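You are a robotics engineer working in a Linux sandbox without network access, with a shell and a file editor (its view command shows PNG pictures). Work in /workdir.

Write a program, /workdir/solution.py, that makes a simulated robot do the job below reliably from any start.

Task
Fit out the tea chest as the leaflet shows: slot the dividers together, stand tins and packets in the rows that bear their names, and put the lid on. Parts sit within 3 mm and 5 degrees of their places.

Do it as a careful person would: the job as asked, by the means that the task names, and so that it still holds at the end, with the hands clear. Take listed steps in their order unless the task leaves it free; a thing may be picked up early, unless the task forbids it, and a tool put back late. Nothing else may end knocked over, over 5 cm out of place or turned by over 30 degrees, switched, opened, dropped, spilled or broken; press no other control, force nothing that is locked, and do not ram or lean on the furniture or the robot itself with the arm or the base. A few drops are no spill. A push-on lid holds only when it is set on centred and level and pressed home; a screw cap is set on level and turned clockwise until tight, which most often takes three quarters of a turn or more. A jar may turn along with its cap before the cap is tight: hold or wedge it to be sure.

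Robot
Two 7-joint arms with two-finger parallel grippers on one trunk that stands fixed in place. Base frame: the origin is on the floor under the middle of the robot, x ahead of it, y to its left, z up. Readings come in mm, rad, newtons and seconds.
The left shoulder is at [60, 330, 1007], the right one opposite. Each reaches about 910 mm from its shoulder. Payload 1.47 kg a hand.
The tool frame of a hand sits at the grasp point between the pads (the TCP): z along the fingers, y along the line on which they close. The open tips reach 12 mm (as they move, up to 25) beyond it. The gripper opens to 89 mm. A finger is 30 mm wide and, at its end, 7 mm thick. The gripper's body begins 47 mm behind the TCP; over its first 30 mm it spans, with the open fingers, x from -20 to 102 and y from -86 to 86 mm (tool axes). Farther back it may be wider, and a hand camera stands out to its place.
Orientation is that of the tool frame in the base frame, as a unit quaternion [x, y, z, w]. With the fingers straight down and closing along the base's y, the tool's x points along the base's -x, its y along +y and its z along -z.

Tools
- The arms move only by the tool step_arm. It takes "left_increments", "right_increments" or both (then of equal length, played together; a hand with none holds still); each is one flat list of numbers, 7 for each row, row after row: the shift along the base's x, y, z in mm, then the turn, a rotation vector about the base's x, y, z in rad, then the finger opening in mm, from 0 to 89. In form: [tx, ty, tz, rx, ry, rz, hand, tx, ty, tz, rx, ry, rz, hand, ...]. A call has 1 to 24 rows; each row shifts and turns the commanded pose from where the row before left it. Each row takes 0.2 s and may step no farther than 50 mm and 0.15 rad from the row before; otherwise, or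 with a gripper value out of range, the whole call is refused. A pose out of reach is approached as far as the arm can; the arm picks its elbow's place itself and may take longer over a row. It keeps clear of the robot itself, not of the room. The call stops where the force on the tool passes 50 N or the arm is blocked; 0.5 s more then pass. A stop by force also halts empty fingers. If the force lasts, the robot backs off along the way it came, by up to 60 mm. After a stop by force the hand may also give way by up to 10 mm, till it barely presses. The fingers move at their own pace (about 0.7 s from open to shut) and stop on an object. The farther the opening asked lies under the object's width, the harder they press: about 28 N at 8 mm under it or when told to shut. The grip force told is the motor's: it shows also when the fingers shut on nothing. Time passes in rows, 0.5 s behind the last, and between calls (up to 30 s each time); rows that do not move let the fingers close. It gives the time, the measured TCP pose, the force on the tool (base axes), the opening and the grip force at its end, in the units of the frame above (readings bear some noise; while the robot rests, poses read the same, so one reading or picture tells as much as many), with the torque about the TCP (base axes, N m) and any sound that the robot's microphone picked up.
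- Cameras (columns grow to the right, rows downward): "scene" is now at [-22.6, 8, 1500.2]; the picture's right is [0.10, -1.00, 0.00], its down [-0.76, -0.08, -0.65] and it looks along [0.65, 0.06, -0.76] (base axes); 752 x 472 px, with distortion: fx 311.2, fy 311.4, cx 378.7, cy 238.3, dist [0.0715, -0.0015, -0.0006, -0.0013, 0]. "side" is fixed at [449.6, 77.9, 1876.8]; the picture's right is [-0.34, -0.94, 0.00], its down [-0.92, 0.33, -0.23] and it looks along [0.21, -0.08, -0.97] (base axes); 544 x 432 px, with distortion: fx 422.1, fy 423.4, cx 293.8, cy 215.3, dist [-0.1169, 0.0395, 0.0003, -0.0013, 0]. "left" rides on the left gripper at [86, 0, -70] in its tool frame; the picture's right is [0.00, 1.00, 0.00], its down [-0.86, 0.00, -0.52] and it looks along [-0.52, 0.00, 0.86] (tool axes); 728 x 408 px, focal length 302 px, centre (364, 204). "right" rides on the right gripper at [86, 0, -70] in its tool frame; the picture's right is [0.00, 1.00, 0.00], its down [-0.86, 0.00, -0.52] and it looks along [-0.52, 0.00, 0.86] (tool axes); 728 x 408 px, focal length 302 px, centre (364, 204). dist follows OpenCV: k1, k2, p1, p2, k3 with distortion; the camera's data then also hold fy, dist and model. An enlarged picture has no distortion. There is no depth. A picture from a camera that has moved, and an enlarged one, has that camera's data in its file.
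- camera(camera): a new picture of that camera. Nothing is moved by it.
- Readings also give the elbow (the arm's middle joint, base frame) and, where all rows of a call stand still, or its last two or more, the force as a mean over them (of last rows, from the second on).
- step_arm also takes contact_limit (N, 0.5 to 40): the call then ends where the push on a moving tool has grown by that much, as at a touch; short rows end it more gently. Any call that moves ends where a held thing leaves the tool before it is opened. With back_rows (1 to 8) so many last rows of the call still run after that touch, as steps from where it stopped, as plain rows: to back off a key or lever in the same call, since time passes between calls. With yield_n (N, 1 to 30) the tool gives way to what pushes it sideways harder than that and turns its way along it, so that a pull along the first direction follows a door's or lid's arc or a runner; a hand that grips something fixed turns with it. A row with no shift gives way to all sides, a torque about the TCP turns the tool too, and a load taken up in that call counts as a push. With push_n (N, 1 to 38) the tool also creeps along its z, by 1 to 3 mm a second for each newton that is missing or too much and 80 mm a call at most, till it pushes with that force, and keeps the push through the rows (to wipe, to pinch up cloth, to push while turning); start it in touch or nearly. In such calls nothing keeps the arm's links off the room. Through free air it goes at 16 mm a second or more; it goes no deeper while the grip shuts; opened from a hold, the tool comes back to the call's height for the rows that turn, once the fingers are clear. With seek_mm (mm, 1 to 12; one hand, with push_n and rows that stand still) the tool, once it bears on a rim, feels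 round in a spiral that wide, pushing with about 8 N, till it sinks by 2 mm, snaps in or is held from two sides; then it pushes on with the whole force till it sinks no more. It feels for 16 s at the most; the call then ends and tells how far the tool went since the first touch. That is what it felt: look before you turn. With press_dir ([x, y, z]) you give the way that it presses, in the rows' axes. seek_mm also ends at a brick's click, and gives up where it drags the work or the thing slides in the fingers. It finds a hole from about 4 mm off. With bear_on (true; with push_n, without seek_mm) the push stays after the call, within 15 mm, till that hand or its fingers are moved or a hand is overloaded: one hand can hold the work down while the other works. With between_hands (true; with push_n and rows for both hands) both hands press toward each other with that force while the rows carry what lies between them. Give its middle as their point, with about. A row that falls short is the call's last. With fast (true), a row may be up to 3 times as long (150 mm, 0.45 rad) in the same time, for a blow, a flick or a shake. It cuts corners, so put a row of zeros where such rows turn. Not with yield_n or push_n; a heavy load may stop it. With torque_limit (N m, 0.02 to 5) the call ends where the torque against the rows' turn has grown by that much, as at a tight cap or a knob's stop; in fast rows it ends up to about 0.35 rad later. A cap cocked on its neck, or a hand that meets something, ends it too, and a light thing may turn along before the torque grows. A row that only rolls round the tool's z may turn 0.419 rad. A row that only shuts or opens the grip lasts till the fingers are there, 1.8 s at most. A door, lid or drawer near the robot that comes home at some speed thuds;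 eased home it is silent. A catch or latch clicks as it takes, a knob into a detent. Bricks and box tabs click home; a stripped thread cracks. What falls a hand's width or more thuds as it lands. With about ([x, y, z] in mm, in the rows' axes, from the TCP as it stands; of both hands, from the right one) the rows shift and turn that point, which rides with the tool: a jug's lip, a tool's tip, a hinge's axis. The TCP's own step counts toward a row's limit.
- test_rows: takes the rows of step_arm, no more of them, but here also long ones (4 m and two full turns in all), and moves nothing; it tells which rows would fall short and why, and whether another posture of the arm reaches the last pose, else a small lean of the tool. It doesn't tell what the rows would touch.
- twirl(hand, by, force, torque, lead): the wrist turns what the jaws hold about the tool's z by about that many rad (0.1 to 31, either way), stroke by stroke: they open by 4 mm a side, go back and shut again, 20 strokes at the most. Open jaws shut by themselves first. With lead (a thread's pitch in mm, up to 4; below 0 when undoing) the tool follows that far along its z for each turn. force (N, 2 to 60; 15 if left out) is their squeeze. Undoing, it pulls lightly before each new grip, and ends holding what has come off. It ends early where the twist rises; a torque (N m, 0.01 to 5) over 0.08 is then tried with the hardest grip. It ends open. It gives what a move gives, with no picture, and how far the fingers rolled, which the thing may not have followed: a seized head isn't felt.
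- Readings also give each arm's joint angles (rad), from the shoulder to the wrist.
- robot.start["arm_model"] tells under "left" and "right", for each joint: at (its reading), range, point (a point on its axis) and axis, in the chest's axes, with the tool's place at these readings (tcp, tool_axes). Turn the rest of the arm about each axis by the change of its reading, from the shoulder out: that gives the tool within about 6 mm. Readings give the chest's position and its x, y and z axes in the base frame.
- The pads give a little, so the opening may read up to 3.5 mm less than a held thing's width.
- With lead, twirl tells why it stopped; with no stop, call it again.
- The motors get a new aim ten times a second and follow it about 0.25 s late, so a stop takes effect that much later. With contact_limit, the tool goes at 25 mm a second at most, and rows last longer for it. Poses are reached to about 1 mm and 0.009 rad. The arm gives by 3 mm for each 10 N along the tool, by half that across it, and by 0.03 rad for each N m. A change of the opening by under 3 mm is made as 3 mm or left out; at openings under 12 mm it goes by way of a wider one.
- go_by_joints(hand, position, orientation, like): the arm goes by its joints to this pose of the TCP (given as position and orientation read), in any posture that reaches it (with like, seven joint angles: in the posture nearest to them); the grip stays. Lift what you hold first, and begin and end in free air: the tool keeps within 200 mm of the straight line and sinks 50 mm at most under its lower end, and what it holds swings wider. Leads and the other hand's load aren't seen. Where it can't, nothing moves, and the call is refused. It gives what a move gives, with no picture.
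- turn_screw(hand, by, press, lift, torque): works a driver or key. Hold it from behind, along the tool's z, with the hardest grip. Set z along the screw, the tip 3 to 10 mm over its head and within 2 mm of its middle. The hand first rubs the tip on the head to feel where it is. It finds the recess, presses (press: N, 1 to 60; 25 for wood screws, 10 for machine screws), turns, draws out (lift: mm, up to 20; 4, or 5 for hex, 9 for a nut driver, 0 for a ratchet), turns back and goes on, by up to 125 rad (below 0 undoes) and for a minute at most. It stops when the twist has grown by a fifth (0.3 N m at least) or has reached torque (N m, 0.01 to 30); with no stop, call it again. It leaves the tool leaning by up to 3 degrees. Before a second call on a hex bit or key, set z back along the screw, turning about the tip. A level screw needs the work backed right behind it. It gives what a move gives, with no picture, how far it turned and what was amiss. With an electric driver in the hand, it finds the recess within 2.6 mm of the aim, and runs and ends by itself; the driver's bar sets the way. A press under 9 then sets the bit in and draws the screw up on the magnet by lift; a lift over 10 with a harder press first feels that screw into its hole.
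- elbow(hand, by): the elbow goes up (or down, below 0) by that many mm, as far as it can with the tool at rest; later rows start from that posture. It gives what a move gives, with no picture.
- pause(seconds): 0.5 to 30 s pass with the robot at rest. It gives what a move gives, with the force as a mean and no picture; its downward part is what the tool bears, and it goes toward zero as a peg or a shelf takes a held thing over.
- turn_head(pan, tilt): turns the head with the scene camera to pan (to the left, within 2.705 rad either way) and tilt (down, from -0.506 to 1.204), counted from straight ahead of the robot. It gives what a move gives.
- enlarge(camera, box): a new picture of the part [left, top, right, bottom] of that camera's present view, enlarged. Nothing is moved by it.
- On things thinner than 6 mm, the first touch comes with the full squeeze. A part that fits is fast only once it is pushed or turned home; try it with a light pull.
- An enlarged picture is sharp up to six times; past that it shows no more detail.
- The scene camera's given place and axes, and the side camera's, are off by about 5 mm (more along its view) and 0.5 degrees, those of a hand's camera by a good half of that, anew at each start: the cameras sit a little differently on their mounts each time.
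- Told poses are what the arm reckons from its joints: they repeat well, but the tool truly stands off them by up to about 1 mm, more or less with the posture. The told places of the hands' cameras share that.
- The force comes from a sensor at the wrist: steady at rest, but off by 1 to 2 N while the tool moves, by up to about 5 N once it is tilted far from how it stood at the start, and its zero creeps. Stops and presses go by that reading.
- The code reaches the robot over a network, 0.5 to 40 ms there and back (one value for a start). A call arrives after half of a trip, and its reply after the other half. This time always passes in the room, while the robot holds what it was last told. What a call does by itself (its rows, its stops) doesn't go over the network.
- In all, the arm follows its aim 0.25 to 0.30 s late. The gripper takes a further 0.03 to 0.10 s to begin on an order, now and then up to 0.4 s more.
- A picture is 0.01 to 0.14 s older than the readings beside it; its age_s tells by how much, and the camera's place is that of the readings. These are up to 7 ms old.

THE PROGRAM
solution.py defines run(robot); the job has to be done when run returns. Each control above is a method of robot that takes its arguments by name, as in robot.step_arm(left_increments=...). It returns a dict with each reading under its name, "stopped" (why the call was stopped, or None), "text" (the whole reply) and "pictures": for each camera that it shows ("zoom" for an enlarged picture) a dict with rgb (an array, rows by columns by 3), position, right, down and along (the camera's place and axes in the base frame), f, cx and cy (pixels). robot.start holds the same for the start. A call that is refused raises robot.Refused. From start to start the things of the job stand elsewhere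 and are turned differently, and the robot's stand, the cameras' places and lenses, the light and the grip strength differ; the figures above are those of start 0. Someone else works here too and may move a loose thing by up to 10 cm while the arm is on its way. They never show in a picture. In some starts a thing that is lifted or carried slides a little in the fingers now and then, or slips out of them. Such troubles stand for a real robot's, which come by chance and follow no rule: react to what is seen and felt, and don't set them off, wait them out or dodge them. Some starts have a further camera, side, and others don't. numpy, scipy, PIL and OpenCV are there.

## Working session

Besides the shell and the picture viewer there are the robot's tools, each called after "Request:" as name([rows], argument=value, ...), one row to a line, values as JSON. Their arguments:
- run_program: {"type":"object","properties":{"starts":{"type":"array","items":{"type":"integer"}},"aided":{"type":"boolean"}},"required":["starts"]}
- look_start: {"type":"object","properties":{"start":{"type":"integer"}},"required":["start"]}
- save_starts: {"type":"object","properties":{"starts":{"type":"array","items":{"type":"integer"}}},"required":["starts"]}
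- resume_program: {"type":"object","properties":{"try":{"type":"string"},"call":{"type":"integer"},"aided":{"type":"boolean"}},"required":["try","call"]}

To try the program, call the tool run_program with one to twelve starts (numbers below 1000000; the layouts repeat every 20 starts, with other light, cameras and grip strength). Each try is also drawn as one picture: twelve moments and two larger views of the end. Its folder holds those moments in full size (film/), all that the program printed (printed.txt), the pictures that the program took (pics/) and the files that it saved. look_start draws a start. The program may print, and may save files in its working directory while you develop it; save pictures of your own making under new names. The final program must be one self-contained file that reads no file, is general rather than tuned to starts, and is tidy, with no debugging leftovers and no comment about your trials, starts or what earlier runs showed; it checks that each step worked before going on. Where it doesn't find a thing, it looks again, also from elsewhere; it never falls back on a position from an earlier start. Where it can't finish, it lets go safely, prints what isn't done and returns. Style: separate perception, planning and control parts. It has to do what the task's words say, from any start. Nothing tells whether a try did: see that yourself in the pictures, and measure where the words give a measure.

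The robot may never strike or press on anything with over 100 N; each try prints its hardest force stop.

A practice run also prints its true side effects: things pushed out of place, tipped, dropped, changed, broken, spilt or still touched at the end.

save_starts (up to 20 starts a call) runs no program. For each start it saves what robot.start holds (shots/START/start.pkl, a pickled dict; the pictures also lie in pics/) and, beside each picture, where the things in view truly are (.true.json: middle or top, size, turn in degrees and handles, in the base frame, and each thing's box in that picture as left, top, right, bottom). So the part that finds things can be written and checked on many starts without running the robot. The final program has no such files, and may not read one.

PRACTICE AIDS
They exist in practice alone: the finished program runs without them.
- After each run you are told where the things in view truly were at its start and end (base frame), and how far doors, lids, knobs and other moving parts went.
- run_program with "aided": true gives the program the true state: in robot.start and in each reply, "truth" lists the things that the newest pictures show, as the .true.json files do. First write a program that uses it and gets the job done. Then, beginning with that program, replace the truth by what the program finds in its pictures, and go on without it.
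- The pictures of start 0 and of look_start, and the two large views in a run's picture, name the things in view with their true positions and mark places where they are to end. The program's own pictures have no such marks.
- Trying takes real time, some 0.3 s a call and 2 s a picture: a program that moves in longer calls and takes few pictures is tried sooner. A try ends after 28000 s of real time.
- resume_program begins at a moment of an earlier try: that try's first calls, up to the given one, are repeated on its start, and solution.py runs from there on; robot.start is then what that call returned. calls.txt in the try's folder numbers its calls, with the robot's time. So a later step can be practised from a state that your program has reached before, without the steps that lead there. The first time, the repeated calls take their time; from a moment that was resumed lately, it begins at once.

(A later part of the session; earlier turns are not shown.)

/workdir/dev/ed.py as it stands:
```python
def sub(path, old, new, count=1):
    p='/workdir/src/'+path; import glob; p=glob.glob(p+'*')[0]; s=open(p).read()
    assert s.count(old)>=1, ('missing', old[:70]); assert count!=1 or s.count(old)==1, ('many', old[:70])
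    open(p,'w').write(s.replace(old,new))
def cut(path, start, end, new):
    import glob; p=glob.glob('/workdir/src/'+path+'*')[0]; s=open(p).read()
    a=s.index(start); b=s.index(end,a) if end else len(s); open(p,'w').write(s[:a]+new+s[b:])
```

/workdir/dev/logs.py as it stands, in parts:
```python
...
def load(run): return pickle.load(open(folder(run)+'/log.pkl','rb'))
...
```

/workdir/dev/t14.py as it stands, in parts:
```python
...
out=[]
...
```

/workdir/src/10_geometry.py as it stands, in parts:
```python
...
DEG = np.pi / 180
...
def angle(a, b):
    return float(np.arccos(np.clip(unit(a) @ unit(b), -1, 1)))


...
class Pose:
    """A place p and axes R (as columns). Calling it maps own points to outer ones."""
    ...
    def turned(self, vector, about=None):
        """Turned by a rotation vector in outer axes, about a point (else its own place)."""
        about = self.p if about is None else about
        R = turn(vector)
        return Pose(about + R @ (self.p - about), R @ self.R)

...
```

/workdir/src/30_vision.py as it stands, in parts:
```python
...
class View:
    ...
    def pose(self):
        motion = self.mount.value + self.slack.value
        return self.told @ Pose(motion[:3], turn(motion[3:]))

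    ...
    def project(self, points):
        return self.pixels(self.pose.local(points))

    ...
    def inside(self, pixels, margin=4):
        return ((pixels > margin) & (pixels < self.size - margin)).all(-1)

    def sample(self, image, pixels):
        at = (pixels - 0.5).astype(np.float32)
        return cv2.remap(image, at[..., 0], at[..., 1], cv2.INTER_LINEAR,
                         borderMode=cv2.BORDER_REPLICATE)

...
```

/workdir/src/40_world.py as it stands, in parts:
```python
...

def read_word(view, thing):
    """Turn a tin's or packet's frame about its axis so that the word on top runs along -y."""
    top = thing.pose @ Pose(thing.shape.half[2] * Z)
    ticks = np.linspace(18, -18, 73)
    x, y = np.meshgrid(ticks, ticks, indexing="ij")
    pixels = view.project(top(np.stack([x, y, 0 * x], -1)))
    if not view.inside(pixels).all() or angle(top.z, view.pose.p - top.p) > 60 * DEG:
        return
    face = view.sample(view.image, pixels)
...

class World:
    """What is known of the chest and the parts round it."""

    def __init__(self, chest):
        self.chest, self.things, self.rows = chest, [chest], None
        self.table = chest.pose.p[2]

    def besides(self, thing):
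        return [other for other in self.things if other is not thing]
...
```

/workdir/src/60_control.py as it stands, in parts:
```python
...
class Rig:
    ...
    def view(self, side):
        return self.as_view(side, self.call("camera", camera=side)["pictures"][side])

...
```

```bash
cd /workdir; cat dev/shim.py dev/ed.py rs nt dev/t1.py dev/t7.py dev/slips.py dev/margins.py dev/t14.py dev/replay.py dev/logs.py; ls runs | tail -30; nproc
```

```text
# ---- development shim: records every call and reply ----
import pickle as _pk, time as _tm, traceback as _tb
np.set_printoptions(precision=1, suppress=True, linewidth=220)
_out = None; _rec = None; _job = None
def _P(*a):
    if _out: print(f'[{len(_rec.log) - 1}]', *a, file=_out, flush=True)
class _Rec:
    def __init__(s, robot):
        s._r = robot; s.start = robot.start; s.Refused = robot.Refused; s.log = [('start', {}, {k: v for k, v in robot.start.items() if k != 'pictures'})]; s.truth = robot.start.get('truth'); s.t = 0
    def __getattr__(s, name):
        f = getattr(s._r, name)
        def call(**kw):
            try: r = f(**kw)
            except s.Refused as e:
                s.log.append((name, kw, 'REFUSED ' + str(e))); _P('REFUSED', name, e); raise
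            s.truth = r.get('truth', s.truth); s.t = r.get('time_s', s.t)
            q = dict(r)
            if q.get('pictures'):
                q['pictures'] = {k: dict(v, rgb=None) for k, v in q['pictures'].items()}
            if _job and _job.lookout.world:
                w = _job.lookout.world
                q['state'] = dict(things=[(t.shape.name, t.pose.p.copy(), t.pose.R.copy(), t.held, t.seated) for t in w.things], mounts={k: m.value.copy() for k, m in _job.rig.mounts.items()}, table=w.table, gains={k: m.gains.tolist() for k, m in _job.rig.mounts.items()})
            s.log.append((name, kw, q)); return r
        return call
def _truth(thing):
    c = [t for t in _rec.truth or [] if t['name'] == thing.shape.name]
    if not c: return ''
    t = min(c, key=lambda t: length(t['centre'] - thing.pose.p))
    return f"| true-est {t['centre'] - thing.pose.p} yaw {t['yaw']} tilt {t['tilt']}" if length(t['centre'] - thing.pose.p) < 60 else '| no truth near'
def _pp(p):
    return f'{p.p} yaw {heading(p.x) / DEG:.1f} up {np.arcsin(p.z[:2]) / DEG}' + ('' if p.z[2] > .7 else f' Z {p.z[2]:.2f}')
def _wrap(cls, name, before=None, after=None):
    if not hasattr(cls, name): return
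    raw = cls.__dict__[name]; static = isinstance(raw, staticmethod); f = raw.__func__ if static else raw
    def g(*a, **k):
        if before: before(*a, **k)
        try: r = f(*a, **k)
        except Trouble as e:
            if not getattr(e, 'told', 0): e.told = 1; _P('TROUBLE', e)
            raise
        if after: after(r, *a, **k)
        return r
    setattr(cls, name, staticmethod(g) if static else g)
_wrap(World, 'track', after=lambda r, w, views, guess, *a, **k: _P(f'  track {guess.thing.shape.name[:6]} n{len(views)} {r:.2f} {_pp(guess.thing.pose)} d {guess.value[:3]} {guess.value[3:] / DEG}', _truth(guess.thing)))
_wrap(World, 'calibrate', after=lambda r, w, views: _P('calibrate', len(r), _pp(w.chest.pose), [(v.mount.value[:3], v.mount.value[3:] * 1e3) for v in views[::2]]))
_wrap(Arm, 'send', after=lambda r, arm, steps, *a, **k: _P(f'    {arm.side[0]} t{_rec.t:.0f} n{len(steps)} {np.sum(steps, 0)[:3]} -> {arm.pose.p} F {arm.force} op {arm.opening}', 'TOUCH' * bool(r), (f'load {_pp(arm.load.pose)} {_truth(arm.load)}') if arm.load else ''))
_wrap(Job, 'fill', before=lambda j, place, *a: _P('FILL', place.shape.name, place.local.p, f'cpu {_tm.process_time():.0f}'), after=lambda r, j, place, *a: _P('FILLED misfit', [round(place.misfit(j.world.chest, t), 2) for t in j.world.of_kind(place.shape)]))
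for _n in ('enter', 'push_home', 'approach', 'take', 'put_down'):
    _wrap(Hands, _n, after=lambda r, *a, _n=_n, **k: _P(_n, r))
_wrap(Lookout, 'survey', before=lambda *a, **k: _P('SURVEY'), after=lambda r, l, *a, **k: _P('SURVEYED missing', [s.name for s in l.world.missing()], f'cpu {_tm.process_time():.0f}'))
def _setjob(r, j, robot):
    global _job; _job = j
_wrap(Job, '__init__', after=_setjob)
_RESUME = None
def _resume(job):
    st, readings = _RESUME; shapes = {s.name: s for s in (CHEST, HOLDER, *KIT)}; things = []
    for n, p, R, held, seated in st['things']:
        things.append(Thing(shapes[n], Pose(p, R))); things[-1].seated = seated
    w = World(things[0]); w.things = things; w.table = st['table']; w.rows = GOODS
    for k, m in job.rig.mounts.items(): m.value = np.array(st['mounts'][k]); m.gains = np.float32(st['gains'].get(k, (1, 1, 1)))
    job.lookout.world = job.world = w; job.hands = Hands(job.rig, job.lookout); job.places = leaflet(w.rows)
    job.rig.turn_head(0.0, 0.8)
    for place in job.places[:5]:
        t = job.occupant(place)
        if t: t.pose, t.seated = place.nearest_goal(w.chest, t.pose), True
    if _THEN: exec(_THEN, globals(), locals())
_run = run
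def run(robot):
    global _out, _rec
    _rec = _Rec(robot)
    if _RESUME: _rec.start = {**_RESUME[1], **robot.start}; Job.begin = _resume
    _out = open('notes.txt', 'w')
    try: _run(_rec)
    except BaseException: print(_tb.format_exc()[-1500:])
    finally:
        _pk.dump(_rec.log, open('log.pkl', 'wb')); print('calls', len(_rec.log), 'pics', sum(l[0] in ('camera', 'enlarge') for l in _rec.log), 'cpu', round(_tm.process_time()), 'sim', _rec.t)
def sub(path, old, new, count=1):
    p='/workdir/src/'+path; import glob; p=glob.glob(p+'*')[0]; s=open(p).read()
    assert s.count(old)>=1, ('missing', old[:70]); assert count!=1 or s.count(old)==1, ('many', old[:70])
    open(p,'w').write(s.replace(old,new))
def cut(path, start, end, new):
    import glob; p=glob.glob('/workdir/src/'+path+'*')[0]; s=open(p).read()
    a=s.index(start); b=s.index(end,a) if end else len(s); open(p,'w').write(s[:a]+new+s[b:])
#!/usr/bin/env python3
# rs RUN CALL [python run after restoring]: build solution.py so that it goes on from that call's world state
import sys,os; sys.path.insert(0,'/workdir/dev')
from logs import *
os.system('/workdir/mk'); log=load(sys.argv[1]); c=int(sys.argv[2]); rd={}; st=None
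for n,k,r in log[:c+1]:
    if isinstance(r,str): continue
    st=r.get('state',st); rd.update({k:(v.tolist() if hasattr(v,'tolist') else v) for k,v in r.items() if k.startswith(('left_','right_'))})
st=dict(things=[(t[0],t[1].tolist(),t[2].tolist(),t[3],len(t)>4 and t[4]) for t in st['things']],mounts={k:v.tolist() for k,v in st['mounts'].items()},table=float(st['table']),gains=st.get('gains',{}))
s=open('/workdir/solution.py').read().replace('_RESUME = None',f'_RESUME = {(st,rd)!r}\n_THEN = {(sys.argv[3] if len(sys.argv)>3 else "")!r}')
open('/workdir/solution.py','w').write(s)
#!/bin/bash
# nt run from to : notes between call numbers
awk -v a=$2 -v b=$3 '{n=$1; gsub(/[\[\]]/,"",n); if(n+0>=a && n+0<=b) print}' $(ls -d /workdir/runs/$1* | awk "{print length, \$0}" | sort -n | head -1 | cut -d" " -f2)/notes.txt | sed 's/load //; s/true-est//; s/  */ /g; s/\[ /[/g' | cut -c1-200
import sys,time; sys.path.insert(0,'/workdir/dev')
from logs import *
import glob
exec(''.join(open(f).read() for f in sorted(glob.glob('/workdir/src/*.py'))))
np.set_printoptions(precision=2,suppress=True,linewidth=170)
def tool(st,h): return Pose(st[h+'_position'],Rotation.from_quat(st[h+'_orientation']).as_matrix())
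def mkview(s,mounts):
    i,c,p,st=s
    return View(p,mounts[c],sum((arm_solids(h,tool(st,h),st[h+'_opening'],np.array(st[h+'_elbow'])) for h in SIDES),[]))
def overlay(v,things,allthings=None,scale=1,robot=False):
    im=cv2.resize(v.rgb,None,fx=scale,fy=scale,interpolation=cv2.INTER_CUBIC)
    if robot:
        m=np.isfinite(v.depth_map([]))[:v.size[1],:v.size[0]]; m=cv2.resize(m.astype(np.uint8),None,fx=scale,fy=scale)>0; im[m]=im[m]//2+np.uint8([0,0,100])
    for t in things:
        r=edge_residuals(v,t,allthings or things,1.0)
        if r is None: continue
        for u,w in zip(v.project(r[0]),r[3]): cv2.circle(im,tuple(((u*scale-.5)*16).astype(int)),12,(0,255,0) if w>0 else (255,0,255),-1,cv2.LINE_AA,4)
    return im
def pp(p): return f'{p.p} r {turn_of(p.R)/DEG}'
SHAPES={s.name:s for s in (CHEST,HOLDER,*KIT)}
def restore(state):
    mounts={'scene':Mount(6,.6),'left':Mount(3,.35),'right':Mount(3,.35)}
    for k,g in state.get('gains',{}).items(): mounts[k].gains=np.float32(g)
    for k in mounts: mounts[k].value=state['mounts'][k]
    things=[]
    for n,p,R,h,*rest in state['things']:
        things.append(Thing(SHAPES[n],Pose(p,R))); things[-1].held=h; things[-1].seated=bool(rest and rest[0])
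    W=World(things[0]); W.things=things; W.table=state.get('table',W.table); W.rows=GOODS
    return W,mounts
exec(open('/workdir/dev/t1.py').read())
run=sys.argv[1]; S=Shots(run); ims=[]
for c in map(int,sys.argv[2:]):
    W,m=restore(S.log[c][2]['state']); v=mkview(S[c],m)
    print([ (t.shape.name[:5],round(W.score([v],t),2)) for t in W.things if W.shows([v],t)>.1])
    ims.append(overlay(v,[t for t in W.things if t.shape is not HOLDER],W.things,2))
sheet(ims,1)
import sys; sys.path.insert(0,'/workdir/dev')
from logs import *
import re
np.set_printoptions(precision=0,suppress=True,linewidth=200)
for f in sorted(glob.glob('/workdir/runs/'+sys.argv[1]+'*')):
    run=f.split('/')[-1]; log=load(run)
    for l in open(f+'/notes.txt'):
        if 'TROUBLE' not in l: continue
        c=int(l[1:l.index(']')]); print(run,l.strip())
        n,kw,r=log[c]
        if 'slipped' in l:
            side=[k for k in kw if 'incr' in k][0].split('_')[0]
            p0=[x[2][side+'_position'] for x in log[:c] if not isinstance(x[2],str) and side+'_position' in x[2]][-1]
            print('    from',np.array(p0),'went',np.array(r[side+'_position'])-p0,'of',np.reshape(kw[side+'_increments'],(-1,7)).sum(0)[:3],r['stopped'],[x for x in r['text'].split('\n') if 'sound' in x or 'hear' in x])
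        T=lambda rng:[x[2]['truth'] for x in rng if not isinstance(x[2],str) and x[2].get('truth')]
        a=[t for ts in T(log[max(0,c-40):c]) for t in ts]; b=T(log[c:c+10])
        for t in (b[-1] if b else []):
            if a and min([np.linalg.norm(np.array(t['centre'])-u['centre']) for u in T(log[20:c-1])[-1]+T(log[:30])[-1] if u['name']==t['name']]+[999])>3 and not(abs(t['centre'][1]-40)<130 and t['tilt']==0 and 745<t['centre'][2]<763 and abs(t['centre'][0]-669)<70): print('    now',t['name'],t['centre'],'yaw',t['yaw'],'tilt',t['tilt'])
import sys,glob,re,numpy as np
res={}
for f in sorted(glob.glob('/workdir/runs/'+sys.argv[1]+'*')):
    sv=False
    for l in open(f+'/notes.txt'):
        if 'SURVEYED' in l: sv=False
        elif 'SURVEY' in l: sv=True
        m=re.match(r'\[(\d+)\]\s+track (.{3,6}?) +n(\d) ([\d.]+)',l)
        if m and not sv: res.setdefault((m[2],m[3]),[]).append((float(m[4]),f.split('start')[-1]+':'+m[1]))
for k,x in sorted(res.items()): print(k,len(x),'med',np.median([a for a,b in x]),sorted(x)[:7])
exec(open('/workdir/dev/t1.py').read())
out=[]
for f in sorted(glob.glob('/workdir/runs/012*')):
    S=Shots(f.split('/')[-1]); row=[]
    for c in sorted(S.at):
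        if S.log[c][0]=='camera' and c>25 and S.at[c][0]!='scene':
            W,m=restore(S.log[c+1][2]['state']); T=tool(S[c][3],S[c][1])
            th=min([t for t in W.things if t.shape in KIT],key=lambda t:length(t.pose.p-T.p))
            if th.shape not in GOODS: continue
            W1,_=restore(S.log[c][2]['state']); k=[i for i,t in enumerate(W.things) if t is th][0]
            if len(W1.things)!=len(W.things): continue
            v=mkview(S[c],m)
            if W1.things[k].held:
                th.pose=T@tool(S.log[c+1][2],S[c][1]).inverse()@th.pose if 0 else W1.things[k].pose
                W.track([v],Guess(th,[2,.4,2],[.7,3,.7],T.R,T((0,0,18))))
            if W.score([v],th)<.4: continue
            tr=min(S.log[c][2]['truth'],key=lambda t:length(t['centre']-th.pose.p))
            th.pose=th.pose.turned(th.pose.z*(np.random.rand()*6.28 if th.shape.is_round else np.random.randint(4)*np.pi/2)); p=th.pose
            read_word(v,th)
            e=(heading(th.pose.x)/DEG-tr['yaw']-90+180)%360-180
            row.append('--' if th.pose is p else f'{e:.0f}'+('' if abs(e)<8 else f'({th.shape.name[0]}{c})'))
    print(f[-8:],' '.join(row))
import sys; sys.path.insert(0,'/workdir/dev')
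from logs import *
class Stop(BaseException): pass
def replay(run,upto,current=False):
    """run the try's own program on its recorded replies; returns (namespace, job) when call upto+1 is asked"""
    S=Shots(run); ns={}; src=open('/workdir/solution.py' if current else folder(run)+'/solution.py').read(); exec(src if current else src.split('# ---- development shim')[0],ns)
    class R:
        start=S.log[0][2]; i=0
        class Refused(Exception): pass
        def __getattr__(s,name):
            def call(**kw):
                s.i+=1
                if s.i>upto: raise Stop
                n,k,r=S.log[s.i]; assert n==name,(s.i,n,name)
                if s.i in S.at: r=dict(r,pictures={list(r['pictures'])[0]:S[s.i][2]})
                return r
            return call
    r=R()
    if current: r=ns['_rec']=ns['_Rec'](r); ns['_out']=sys.stdout
    job=ns['Job'](r)
    try: job.work()
    except Stop: pass
    return ns,job,S
if __name__=='__main__': replay(sys.argv[1],int(sys.argv[2]),True)
import pickle,cv2,numpy as np,glob
def folder(run): return sorted(glob.glob(f'/workdir/runs/{run}*'),key=len)[0]
def load(run): return pickle.load(open(folder(run)+'/log.pkl','rb'))
class Shots:
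    """call index -> (call index, camera, picture, readings)"""
    def __init__(s,run):
        s.log=load(run); s.at={}; st={}
        files=sorted((f for f in glob.glob(folder(run)+'/pics/*.png') if '/000_' not in f),key=lambda f:int(f.split('/')[-1].split('_')[0]))
        files=files[max(0,len(files)-sum(l[0] in('camera','enlarge') for l in s.log)):]
        for i,(n,kw,r) in enumerate(s.log):
            if isinstance(r,str): continue
            st.update({k:v for k,v in r.items() if k!='pictures'})
            if n in('camera','enlarge'):
                p=r['pictures']; k=len(s.at); s.at[i]=(kw['camera'],p.get('zoom') or p[kw['camera']],dict(st),files[k] if k<len(files) else None)
    def __getitem__(s,i):
        c,p,st,f=s.at[i]; return i,c,dict(p,rgb=cv2.imread(f)[:,:,::-1].copy()),st
def sheet(ims,cols,name='v/a.png',w=None):
    h0,w0=ims[0].shape[:2]
    if w: h0,w0=int(h0*w/w0),w
    ims=[cv2.resize(i,(w0,h0),interpolation=cv2.INTER_AREA) for i in ims]
    while len(ims)%cols: ims.append(ims[0]*0)
    cv2.imwrite('/workdir/'+name,np.vstack([np.hstack(ims[i:i+cols]) for i in range(0,len(ims),cols)])[:,:,::-1])
002_start0
003_start0
004_start0
005_start1
005_start2
005_start3
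005_start4
006_start21
007_start100
008_start100
008_start101
009_start100
009_start101
010_start100
011_start100
012_start1
012_start102
012_start103
012_start104
012_start105
012_start106
012_start107
012_start2
012_start3
012_start4
2
```

View /workdir/start0/pics/000_scene.png

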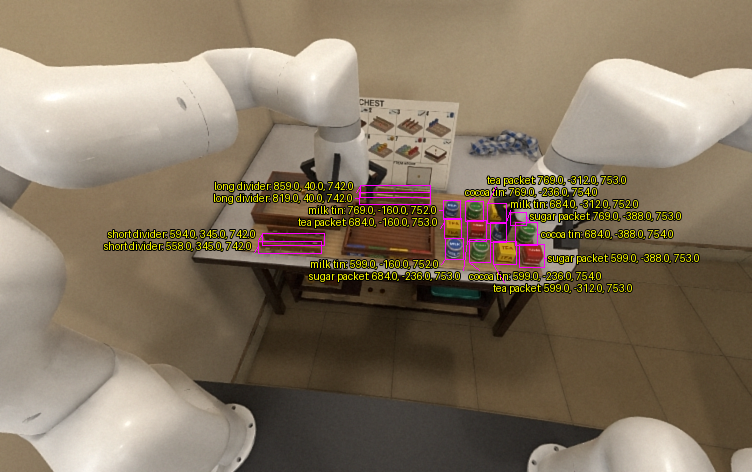

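```bash
cd /workdir; ls runs/012_start2 runs/012_start2/film; cat runs/012_start2/printed.txt; grep -v "^\[[0-9]*\]     [lr] " runs/012_start2/notes.txt | sed -n 1,400p | grep -v "track" | head -120 | cut -c1-150
```

```text
runs/012_start2:
calls.txt
film
film.png
log.pkl
notes.txt
pics
printed.txt
solution.py

runs/012_start2/film:
00_0s.png
01_22s.png
02_64s.png
03_94s.png
04_120s.png
05_153s.png
06_189s.png
07_237s.png
08_294s.png
09_392s.png
10_484s.png
11_586s.png
Looking again: the sugar packet slipped out of the fingers.
The tea chest is fitted out.
calls 468 pics 98 cpu 63 sim 585.6
[20] calibrate 5 [669.9  39.5 728.4] yaw 0.1 up [0. 0.] [(array([ 5.6, -4.1,  1.5]), array([ 1.5, -0. ,  1.4])), (array([ 2.8, -0.2,  2.3]), array([-3
[20] SURVEY
[23] SURVEYED missing [] cpu 19
[23] FILL long divider [-33.   0.  22.] cpu 19
[25] approach True
[35] take None
[53] enter True
[64] push_home True
[69] FILLED misfit [0.0, 74.53]
[69] FILL long divider [33.  0. 22.] cpu 21
[71] approach True
[78] take None
[95] enter True
[106] push_home True
[111] FILLED misfit [22.0, 0.0]
[111] FILL short divider [  0. -66.  22.] cpu 24
[114] approach True
[122] take None
[139] enter True
[150] push_home True
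[155] FILLED misfit [129.07, 0.0, 124.33]
[155] FILL short divider [ 0.  0. 22.] cpu 27
[157] approach True
[164] take None
[182] enter True
[194] push_home True
[199] FILLED misfit [0.0, 22.0, 102.56]
[199] FILL short divider [ 0. 66. 22.] cpu 30
[201] approach True
[208] take None
[228] enter True
[240] push_home True
[245] FILLED misfit [22.0, 44.0, 0.0]
[245] FILL milk tin [66. 99. 32.] cpu 34
[248] approach True
[251] take None
[258] FILLED misfit [0.25, 100.53, 151.57]
[258] FILL milk tin [ 0. 99. 32.] cpu 35
[261] approach True
[264] take None
[271] FILLED misfit [22.23, 0.16, 150.59]
[271] FILL milk tin [-66.  99.  32.] cpu 37
[273] approach True
[276] take None
[286] FILLED misfit [44.23, 22.13, 0.24]
[286] FILL cocoa tin [66. 33. 34.] cpu 38
[288] approach True
[292] take None
[300] FILLED misfit [112.81, 154.87, 0.15]
[300] FILL cocoa tin [ 0. 33. 34.] cpu 39
[302] approach True
[306] take None
[315] FILLED misfit [0.22, 154.07, 22.13]
[315] FILL cocoa tin [-66.  33.  34.] cpu 41
[317] approach True
[320] take None
[329] FILLED misfit [21.82, 0.08, 44.13]
[329] FILL tea packet [ 66. -33.  33.] cpu 42
[331] approach True
[335] take None
[344] FILLED misfit [0.22, 115.83, 107.09]
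[344] FILL tea packet [  0. -33.  33.] cpu 44
[346] approach True
[350] take None
[357] FILLED misfit [22.2, 0.33, 111.6]
[357] FILL tea packet [-66. -33.  33.] cpu 45
[359] approach True
[363] take None
[370] FILLED misfit [44.2, 22.18, 0.26]
[370] FILL sugar packet [ 66. -99.  33.] cpu 47
[372] approach True
[376] take None
[383] FILLED misfit [118.83, 0.31, 110.32]
[383] FILL sugar packet [  0. -99.  33.] cpu 48
[385] approach True
[389] take None
[397] FILLED misfit [0.22, 22.29, 114.57]
[397] FILL sugar packet [-66. -99.  33.] cpu 49
[399] approach True
[403] take None
[404] TROUBLE the sugar packet slipped out of the fingers
[407] SURVEY
[410] SURVEYED missing [] cpu 55
[410] FILL sugar packet [-66. -99.  33.] cpu 55
[412] approach True
[416] take None
[425] FILLED misfit [22.17, 44.29, 0.36]
[428] SURVEY
[431] SURVEYED missing [] cpu 60
[431] FILL lid [ 0.  0. 15.] cpu 60
[433] approach True
[437] take None
[465] FILLED misfit [0.0]
```

View /workdir/runs/012_start2/film.png

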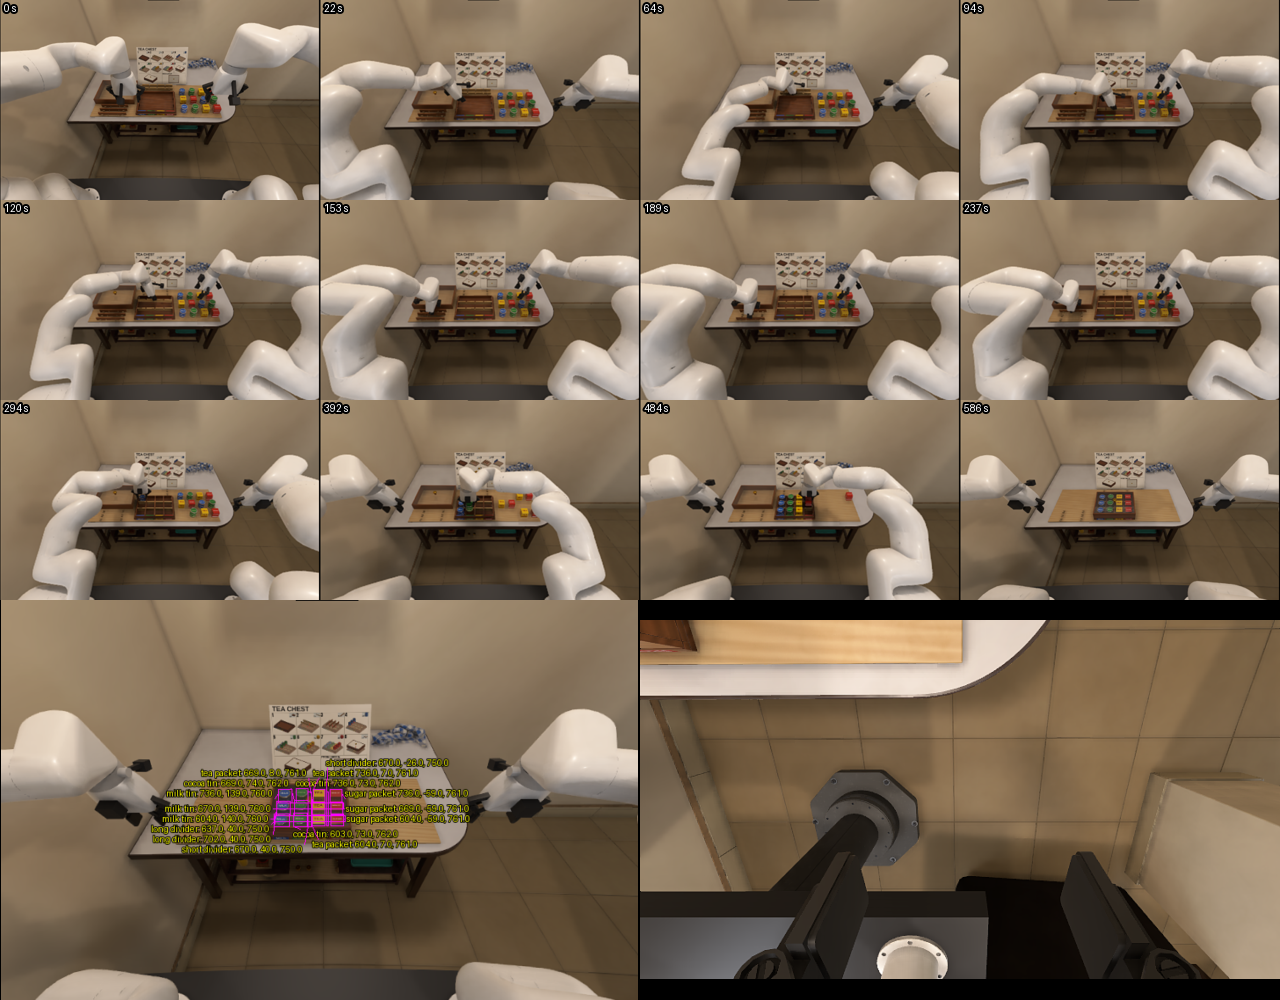

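```bash
cd /workdir; python3 dev/slips.py 012; ./nt 012_start2 397 432
```

```text
012_start1 [355] TROUBLE the tea packet is not where it was
    now tea packet [669.0, -301.0, 753.0] yaw -91.0 tilt 0
012_start103 [388] TROUBLE the sugar packet is not where it was
012_start105 [25] TROUBLE the long divider is not where it was
012_start105 [86] TROUBLE the long divider is not where it was
012_start105 [95] TROUBLE the long divider is not where it was
012_start105 [103] TROUBLE the long divider is not where it was
012_start105 [111] TROUBLE the long divider is not where it was
012_start106 [74] TROUBLE no long divider is at hand
012_start107 [266] TROUBLE the milk tin is not where it was
012_start107 [319] TROUBLE the cocoa tin slipped out of the fingers
    from [ 599. -236.  783.] went [ 5. 26. 44.] of [ 71. 308.  45.] stopped in row 5 (right hand): the held thing left the tool; the commanded pose is now the measured one []
    now cocoa tin [598.0, -229.0, 754.0] yaw -91.0 tilt 0
012_start107 [414] TROUBLE the sugar packet slipped out of the fingers
    from [ 599. -388.  783.] went [ 25. 120.  42.] of [ 70. 329.  45.] stopped in row 9 (right hand): the held thing left the tool; the commanded pose is now the measured one []
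    now sugar packet [610.0, -320.0, 753.0] yaw -90.0 tilt 0
012_start2 [404] TROUBLE the sugar packet slipped out of the fingers
    from [ 769. -389.  784.] went [-4.  8. 68.] of [-165.  329.   46.] stopped in row 5 (right hand): the held thing left the tool; the commanded pose is now the measured one []
    now sugar packet [772.0, -385.0, 753.0] yaw -96.0 tilt 0
012_start3 [385] TROUBLE the sugar packet slipped out of the fingers
    from [ 684. -235.  784.] went [ 9. 25. 44.] of [ 51. 177.  46.] stopped in row 5 (right hand): the held thing left the tool; the commanded pose is now the measured one []
    now sugar packet [690.0, -225.0, 753.0] yaw -79.0 tilt 0
[397] track chest n1 0.71 [670.5 39.4 728.5] yaw 0.0 up [-0. 0.] d [0.2 -0.3 0.2] [0. -0. -0.] 
[397] track sugar n1 0.83 [671. -59.3 761.9] yaw -0.2 up [0. 0.] d [0.5 0.2 0.3] [-0. 0. -0.2] | [-2. 0.3 -0.9] yaw -90.0 tilt 0
[397] FILLED misfit [0.22, 22.29, 114.57]
[397] FILL sugar packet [-66. -99. 33.] cpu 49
[398] r t494 n12 [99.8 -328.7 -13.6] -> [769.7 -387.7 808.6] F [0.3 0. -0.2] op 61.2 
[399] track sugar n1 0.88 [769.7 -388.7 753.2] yaw 0.2 up [-0. -0.] d [-0.6 -0.4 -0.2] [0. -0. 0.6] | [-0.7 0.7 -0.2] yaw -90.0 tilt 0
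[399] approach True
[400] r t495 n1 [-0.5 -1. -0.4] -> [769.8 -389.2 809.3] F [0.3 0. 0.1] op 61.2 
[401] r t497 n6 [-0.6 0.5 -25.7] -> [769. -388.3 782.4] F [0.2 0.1 0.2] op 61.2 
[402] r t498 n1 [0.2 -0.4 1.2] -> [769.1 -388.5 783.5] F [0.2 -0.1 0. ] op 61.2 
[403] r t499 n1 [0. 0. 0.] -> [769.2 -388.6 783.7] F [0. -0.1 0.1] op 44.0 
[403] take None
[404] TROUBLE the sugar packet slipped out of the fingers
[406] r t505 n12 [-335. -39. 148.1] -> [429.9 -419.8 999.8] F [0.2 0. 0.3] op 30.0 
[407] SURVEY
[410] track chest n3 0.78 [670.1 39.6 728.4] yaw 0.1 up [-0. 0.] d [-0.4 0.2 0.1] [-0. -0. 0.1] 
[410] track lid n3 0.85 [769.5 351.7 728.3] yaw -179.9 up [-0. -0.] d [0.1 0.1 -0.1] [0. -0. 0.] 
[410] track milk t n3 0.79 [736.7 139. 760.5] yaw 0.1 up [0. -0.] d [0.1 0.4 0. ] [0. 0. 0.] | [-0.7 -0. -0.5] yaw -90.0 tilt 0
[410] track milk t n3 0.77 [670.5 139. 760.5] yaw 0.1 up [0. 0.] d [0.1 0.1 0. ] [-0. 0. 0.] | [-0.5 0. -0.5] yaw -90.0 tilt 0
[410] track milk t n3 0.78 [604.7 139.3 760.5] yaw 0.1 up [0. -0.] d [0.2 0.3 0. ] [0. 0. 0.] | [-0.7 0.7 -0.5] yaw -95.0 tilt 0
[410] track cocoa n3 0.70 [669.6 73.4 762.5] yaw 0.1 up [-0. 0.] d [0.1 0.4 0. ] [-0. -0. -0.] | [-0.6 0.6 -0.5] yaw -90.0 tilt 0
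[410] track cocoa n3 0.75 [604.1 73.1 762.5] yaw 0.1 up [-0. -0.] d [-0. 0.5 0. ] [0. -0. -0.] | [-1.1 -0.1 -0.5] yaw -90.0 tilt 0
[410] track cocoa n3 0.80 [736.9 73. 762.5] yaw 0.1 up [-0. 0.] d [0.4 0.3 0. ] [-0. -0. 0.] | [-0.9 -0. -0.5] yaw -91.0 tilt 0
[410] track tea pa n3 0.76 [736.2 7.1 761.5] yaw -0.0 up [-0. -0.] d [-0.5 0.3 0. ] [0. -0. -0.2] | [-0.2 -0.1 -0.5] yaw -90.0 tilt 0
[410] track tea pa n3 0.71 [669.9 7.9 761.5] yaw 0.1 up [-0. -0.] d [-0.8 0.5 0.1] [0. -0. -0.1] | [-0.9 0.1 -0.5] yaw -90.0 tilt 0
[410] track tea pa n3 0.77 [604. 6.6 761.5] yaw 0.0 up [-0. 0.] d [-0.9 0.3 0.1] [-0. -0. -0.3] | [0. 0.4 -0.5] yaw -90.0 tilt 0
[410] track sugar n3 0.69 [669.8 -59.3 761.5] yaw -0.1 up [-0. -0.] d [-0.9 -0.2 0.1] [0. -0. -0.] | [-0.8 0.3 -0.5] yaw -90.0 tilt 0
[410] track sugar n3 0.75 [736.2 -59.3 761.5] yaw 0.5 up [-0. 0.] d [-0.8 -0.1 0. ] [-0. -0. 0.6] | [-0.2 0.3 -0.5] yaw -90.0 tilt 0
[410] track sugar n3 0.10 [765.4 -381.2 821. ] yaw 0.2 up [-0. -0.] d [0. 0. 0.] [0. 0. 0.] | no truth near
[410] track sugar n3 0.82 [773.8 -384.5 753.4] yaw -5.8 up [-0. 0.] d [4.4 0.9 0. ] [-0. -0. -5.8] | [-1.8 -0.5 -0.4] yaw -96.0 tilt 0
[410] track sugar n3 0.22 [792.8 -396.6 753.4] yaw 72.0 up [0. 0.] d [0. 0. 0.] [0. 0. 0.] | [-20.8 11.6 -0.4] yaw -96.0 tilt 0
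[410] track sugar n3 0.23 [769.4 -412.1 753.4] yaw 72.0 up [0. 0.] d [0. 0. 0.] [0. 0. 0.] | [2.6 27.1 -0.4] yaw -96.0 tilt 0
[410] track sugar n3 0.20 [816.9 -402.6 753.4] yaw 0.0 up [0. 0.] d [0. 0. 0.] [0. 0. 0.] | [-44.9 17.6 -0.4] yaw -96.0 tilt 0
[410] track sugar n3 0.14 [746.7 -379.9 753.4] yaw 54.0 up [0. 0.] d [0. 0. 0.] [0. 0. 0.] | [25.3 -5.1 -0.4] yaw -96.0 tilt 0
[410] SURVEYED missing [] cpu 55
[410] FILL sugar packet [-66. -99. 33.] cpu 55
[411] r t514 n11 [343. 35.8 -191.9] -> [773.8 -384.5 810.5] F [0.5 -0.4 1.5] op 61.2 
[412] track sugar n1 0.85 [773.2 -384.2 753.4] yaw -5.6 up [-0. -0.] d [-0.5 0.4 -0. ] [0. -0. 0.3] | [-1.2 -0.8 -0.4] yaw -96.0 tilt 0
[412] approach True
[413] r t515 n1 [-1. 0.4 -2.1] -> [771.8 -384.1 806.6] F [0. 0.1 0.2] op 61.2 
[414] r t517 n5 [1. -0. -22.9] -> [772.5 -383.7 783.2] F [-0.1 0.3 0. ] op 61.2 
[415] r t518 n1 [0.3 -0.4 0.5] -> [773.6 -384.1 784. ] F [0.1 0.1 0.1] op 61.2 
[416] r t519 n1 [0. 0. 0.] -> [773.5 -384. 784.2] F [0.1 0. 0.2] op 44.0 
[416] take None
[417] r t524 n21 [-169. 324.7 46.1] -> [603.7 -60.6 829.5] F [-0.1 -0.1 -1. ] op 44.0 [603.6 -60.7 798.7] yaw 0.1 up [-0.2 -0.1] | [-1.6 0.7 -0.7] yaw -90.0 tilt 0
[418] track chest n1 0.77 [670.4 40. 728.6] yaw -0.0 up [-0. 0.] d [0.3 0.3 0.2] [0. 0. -0.1] 
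[418] track sugar n1 0.90 [603.3 -60.3 798.4] yaw 0.5 up [-1.5 -0.3] d [-0.6 -0.4 0.2] [0.3 1.2 -0.4] | [-1.3 0.3 -0.4] yaw -90.0 tilt 0
[419] r t526 n5 [1.8 1.4 -31.8] -> [604.9 -58. 797.8] F [-0.3 -0.1 -0.8] op 44.0 [603.6 -57.9 766.7] yaw -0.2 up [0.3 0.1] | [-0.6 -0.1 0.3] yaw -90.0 tilt 2
[420] r t527 n1 [0.6 -1.2 -0.1] -> [605.8 -59.6 798.8] F [-0.1 -0.1 -0.8] op 44.0 [604.8 -59.5 767.7] yaw 0.2 up [-0.3 0.1] | [-0.8 -0.5 -0.7] yaw -90.0 tilt 1
[421] r t528 n1 [-0.3 0.4 -1.1] -> [605.8 -59.6 796.6] F [-0.1 -0.3 -1.2] op 44.0 [604.5 -59.4 765.5] yaw -0.1 up [0.1 -0.1] | [-1.5 0.4 -0.5] yaw -90.0 tilt 1
[422] r t529 n4 [-0.3 0.4 -6.9] -> [605.9 -58.9 792.8] F [1.1 0.3 2.3] op 44.0 [604.9 -58.7 761.7] yaw -0.1 up [-0.3 -0.1] | [-0.9 -0.3 -0.7] yaw -90.0 tilt 1
[423] r t530 n1 [0. 0. 0.] -> [605.3 -59. 790.5] F [-0.2 -0.1 -0.1] op 51.2 
[424] r t531 n3 [0. 0. 32.] -> [605.2 -59.2 822.3] F [0. -0.1 -0.4] op 51.2 
[425] track chest n1 0.73 [670.1 39.9 728.3] yaw 0.0 up [-0. 0.] d [-0.3 -0.1 -0.1] [-0. -0. 0.] 
[425] track sugar n1 0.70 [605.2 -58.8 761.5] yaw -0.0 up [0. 0.] d [1. 0.4 0.2] [-0. 0. -0.] | [-1.2 -0.2 -0.5] yaw -90.0 tilt 0
[425] FILLED misfit [22.17, 44.29, 0.36]
[427] r t536 n13 [-175.3 -360.9 178. ] -> [430.1 -420.2 1000.2] F [-0.2 0.2 -0.2] op 51.2 
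[428] SURVEY
[431] track chest n3 0.79 [670.1 39.6 728.4] yaw 0.1 up [-0. 0.] d [-0. -0.3 0. ] [-0. 0. 0.] 
[431] track lid n3 0.83 [769.5 351.6 728.3] yaw -179.9 up [-0. -0.] d [0. 0.1 -0. ] [0. -0. 0.] 
[431] track milk t n3 0.77 [736.7 139. 760.4] yaw 0.1 up [0. -0.] d [0.1 0.4 0. ] [0. 0. 0.] | [-0.7 0. -0.4] yaw -90.0 tilt 0
[431] track milk t n3 0.76 [670.5 139. 760.4] yaw 0.1 up [-0. 0.] d [0.2 0. 0. ] [-0. -0. -0.] | [-0.5 0. -0.4] yaw -90.0 tilt 0
[431] track milk t n3 0.77 [604.7 139.3 760.4] yaw 0.1 up [0. -0.] d [0.3 0.3 0. ] [0. 0. 0.] | [-0.7 0.7 -0.4] yaw -95.0 tilt 0
[431] track cocoa n3 0.69 [669.5 73.3 762.4] yaw 0.1 up [-0. 0.] d [0. 0.3 0. ] [-0. -0. -0.] | [-0.5 0.7 -0.4] yaw -90.0 tilt 0
[431] track cocoa n3 0.74 [604. 73. 762.4] yaw 0.1 up [0. -0.] d [-0.1 0.4 0. ] [0. 0. -0.] | [-1. 0. -0.4] yaw -90.0 tilt 0
[431] track cocoa n3 0.80 [736.8 72.9 762.4] yaw 0.1 up [0. 0.] d [0.4 0.2 0. ] [-0. 0. 0.] | [-0.8 0.1 -0.4] yaw -91.0 tilt 0
[431] track tea pa n3 0.78 [736.2 7. 761.4] yaw -0.1 up [-0. -0.] d [-0.6 0.2 0. ] [0. -0. -0.3] | [-0.2 0. -0.4] yaw -90.0 tilt 0
[431] track tea pa n3 0.70 [669.8 7.6 761.4] yaw 0.4 up [-0. -0.] d [-0.8 0.2 0. ] [0. -0. 0.1] | [-0.8 0.4 -0.4] yaw -90.0 tilt 0
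[431] track tea pa n3 0.78 [603.9 6.5 761.4] yaw 0.1 up [-0. -0.] d [-0.9 0.3 0.1] [0. -0. -0.2] | [0.1 0.5 -0.4] yaw -90.0 tilt 0
[431] track sugar n3 0.72 [669.8 -59.4 761.4] yaw 0.0 up [-0. -0.] d [-0.9 -0.2 0.1] [0. -0. 0.1] | [-0.8 0.4 -0.4] yaw -90.0 tilt 0
[431] track sugar n3 0.75 [736.1 -59.3 761.4] yaw 0.4 up [-0. 0.] d [-0.9 -0.1 0. ] [-0. -0. 0.5] | [-0.1 0.3 -0.4] yaw -90.0 tilt 0
[431] track sugar n3 0.80 [605.7 -59.2 761.4] yaw 0.1 up [0. -0.] d [0.5 -0.1 0. ] [0. 0. 0.1] | [-1.7 0.2 -0.4] yaw -90.0 tilt 0
[431] SURVEYED missing [] cpu 60
[431] FILL lid [0. 0. 15.] cpu 60
[432] l t543 n11 [335.2 -68.7 -164.3] -> [765.4 351. 836.3] F [0. 0. 0.3] op 54.0 
```

```bash
cd /workdir; python3 - <<'E'
exec(open('dev/ed.py').read())
cut('40','def read_word','class World','''def word_turn(view, thing):
    """By how much to turn a tin's or packet's frame so that the word on top runs along -y.

    Gives None where the word can't be read.
    """
    top = thing.pose @ Pose(thing.shape.half[2] * Z)
    ticks = np.linspace(18, -18, 73)
    x, y = np.meshgrid(ticks, ticks, indexing="ij")
    pixels = view.project(top(np.stack([x, y, 0 * x], -1)))
    if not view.inside(pixels).all() or angle(top.z, view.pose.p - top.p) > 60 * DEG:
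        return None
    face = view.sample(view.image, pixels)
    ink = np.linalg.norm(face - np.median(face, (0, 1)), axis=2) * (np.hypot(x, y) < 17.5)
    word = np.zeros((60, 260), np.uint8)
    cv2.putText(word, thing.shape.name.split()[0].upper(), (8, 50), cv2.FONT_HERSHEY_SIMPLEX, 1.8, 255, 8)
    left, upper, width, height = cv2.boundingRect(word)
    word = word[upper:upper + height, left:left + width]
    inked = np.argwhere(ink > 0.5 * np.percentile(ink, 97)) - 36.0
    spread, directions = np.linalg.eigh(inked.T @ inked / len(inked))
    if spread[1] < 3 * spread[0]:
        return None
    size = np.clip(np.rint(np.sqrt(spread[::-1]) * (3.5, 3.3)), 4, 72).astype(int)
    word = np.float32(cv2.resize(word, tuple(size), interpolation=cv2.INTER_AREA))
    slant = np.degrees(np.arctan2(*directions[:, 1]))
    matches = {}
    for degrees in (slant + half + fine for half in (0, 180) for fine in range(-6, 7, 2)):
        upright = cv2.warpAffine(np.float32(ink), cv2.getRotationMatrix2D((36, 36), degrees, 1), (73, 73))
        matches[degrees] = cv2.matchTemplate(upright, word, cv2.TM_CCOEFF_NORMED).max()
    degrees = max(matches, key=matches.get)
    DBG.append((ink, face, matches[degrees], size))
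    return -DEG * (degrees if thing.shape.is_round else 90 * round(degrees / 90))


''')
s=open('dev/t14.py').read()
s=s.replace("out=[]","out=[]; DBG=[]").replace("""            read_word(v,th)
""","""            DBG.clear(); a=word_turn(v,th)
            if a is not None: th.pose=th.pose.turned(a*th.pose.z)
""").replace("            row.append","            if DBG: out.append((th.shape.name,e,*DBG[0]))\n            row.append")
s+="\npickle.dump(out,open('/tmp/words.pkl','wb'))\n"
open('dev/t14.py','w').write(s)
E
time python3 dev/t14.py >/dev/null; python3 - <<'E'
import pickle,numpy as np,cv2
o=pickle.load(open('/tmp/words.pkl','rb'))
for k in ('milk tin','cocoa tin','tea packet','sugar packet'):
    r=[x for x in o if x[0]==k]; print(k,len(r),'match pct',np.percentile([x[4] for x in r],[0,5,25,50,100]).round(2),'size',np.median([x[5] for x in r],0),'err pct',np.percentile([x[1] for x in r],[5,25,50,75,95]).round(1))
    print('  bad',[(round(x[1]),round(float(x[4]),2),x[5].tolist()) for x in r if abs(x[1])>5])
sel=[x for x in o if abs(x[1])>5][:10]+[[x for x in o if x[0]==k][i] for k in ('milk tin','cocoa tin','tea packet','sugar packet') for i in (0,9,20,33,40)]
ims=[np.vstack([cv2.resize(np.uint8(x[3]),(128,128))[:,:,::-1],cv2.cvtColor(cv2.resize(np.uint8(np.clip(x[2],0,255)),(128,128)),8)]) for x in sel]
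while len(ims)%10: ims.append(ims[0]*0)
cv2.imwrite('/workdir/v/a.png',np.vstack([np.hstack(ims[i:i+10]) for i in range(0,len(ims),10)]))
E
```

```text
milk tin 81 match pct [0.42 0.69 0.72 0.77 0.85] size [60. 16.] err pct [-3.2 -2.6 -2.  -1.1 -0.6]
  bad [(-9, 0.42, [66, 16])]
cocoa tin 61 match pct [0.14 0.18 0.77 0.85 0.89] size [60. 11.] err pct [-3.5 -0.7 -0.3 -0.2  0.9]
  bad [(-178, 0.2, [69, 13]), (14, 0.2, [61, 33]), (51, 0.2, [72, 40]), (-10, 0.14, [72, 27]), (-13, 0.16, [72, 27])]
tea packet 77 match pct [0.47 0.6  0.65 0.69 0.82] size [62. 22.] err pct [-0.3 -0.2 -0.1  0.1  0.4]
  bad []
sugar packet 82 match pct [0.19 0.23 0.65 0.7  0.75] size [67. 12.] err pct [-0.5 -0.2 -0.   0.1  0.4]
  bad []
real	1m23.590s
user	1m20.420s
sys	0m6.569s
```

View /workdir/v/a.png

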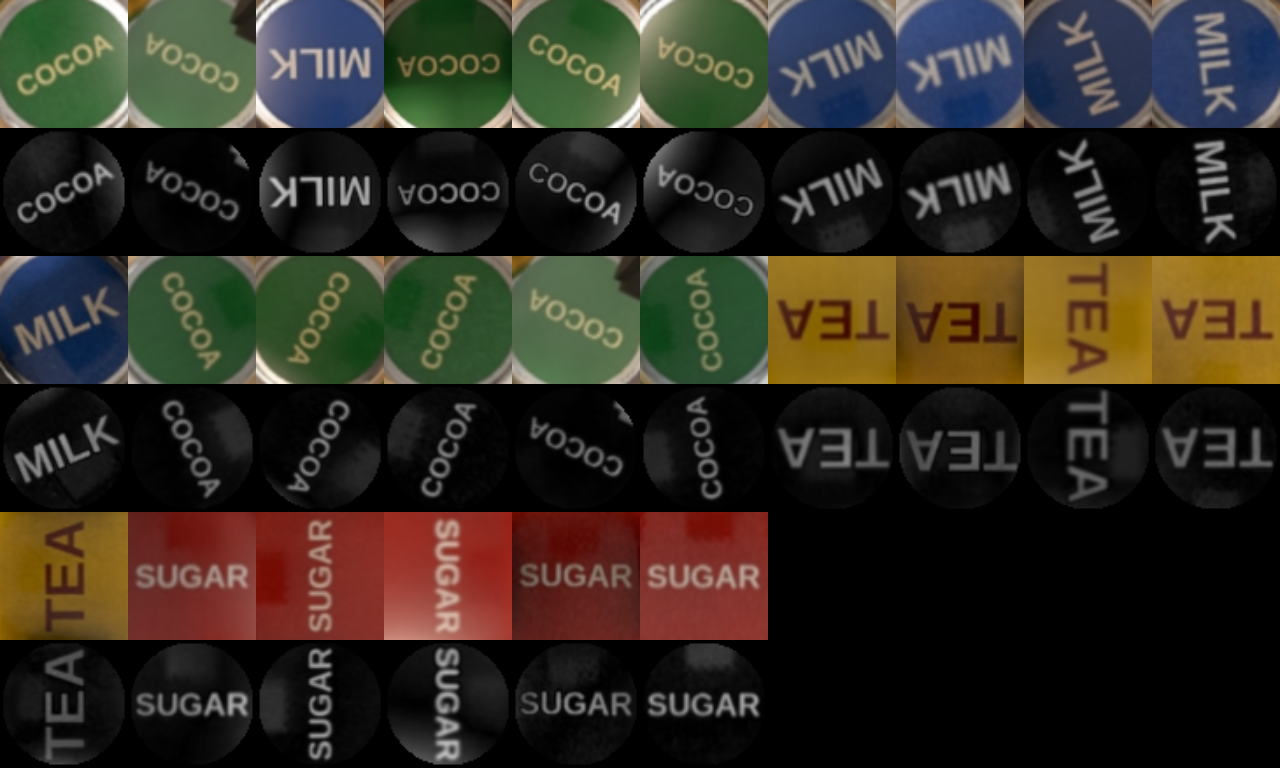

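```bash
cd /workdir; python3 - <<'E'
exec(open('dev/ed.py').read())
sub('40',"""    face = view.sample(view.image, pixels)
    ink = np.linalg.norm(face - np.median(face, (0, 1)), axis=2) * (np.hypot(x, y) < 17.5)
""","""    face = view.sample(view.image, pixels)
    ink = np.linalg.norm(face - cv2.medianBlur(np.uint8(face), 25), axis=2) * (np.hypot(x, y) < 17.5)
""")
sub('40',"range(-6, 7, 2)","range(-5, 6)")
sub('40',"""    if spread[1] < 3 * spread[0]:
        return None
""","")
E
cat > /tmp/w.py <<'E'
import pickle,numpy as np,cv2
o=pickle.load(open('/tmp/words.pkl','rb'))
for k in ('milk tin','cocoa tin','tea packet','sugar packet'):
    r=[x for x in o if x[0]==k]; print(k,len(r),'match pct',np.percentile([x[4] for x in r],[0,5,25,50,100]).round(2),'size',np.median([x[5] for x in r],0),'err pct',np.percentile([x[1] for x in r],[5,25,50,75,95]).round(1))
    print('  bad',[(round(x[1]),round(float(x[4]),2),x[5].tolist()) for x in r if abs(x[1])>5], 'low',sum(x[4]<.5 for x in r))
E
time python3 dev/t14.py >/dev/null; python3 /tmp/w.py
```

```text
milk tin 81 match pct [0.55 0.59 0.68 0.7  0.81] size [61. 16.] err pct [-3.3 -2.5 -1.8 -1.5 -0.9]
  bad [] low 0
cocoa tin 90 match pct [0.21 0.72 0.83 0.85 0.92] size [60. 11.] err pct [-0.7 -0.5 -0.2  0.2  0.9]
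  bad [(17, 0.21, [60, 32])] low 3
tea packet 81 match pct [0.47 0.5  0.56 0.69 0.78] size [62. 23.] err pct [-0.3 -0.2 -0.   0.2  0.4]
  bad [] low 5
sugar packet 84 match pct [0.42 0.6  0.69 0.72 0.77] size [67. 12.] err pct [-0.5 -0.2 -0.   0.1  0.4]
  bad [] low 1
real	1m19.083s
user	1m20.581s
sys	0m5.660s
```

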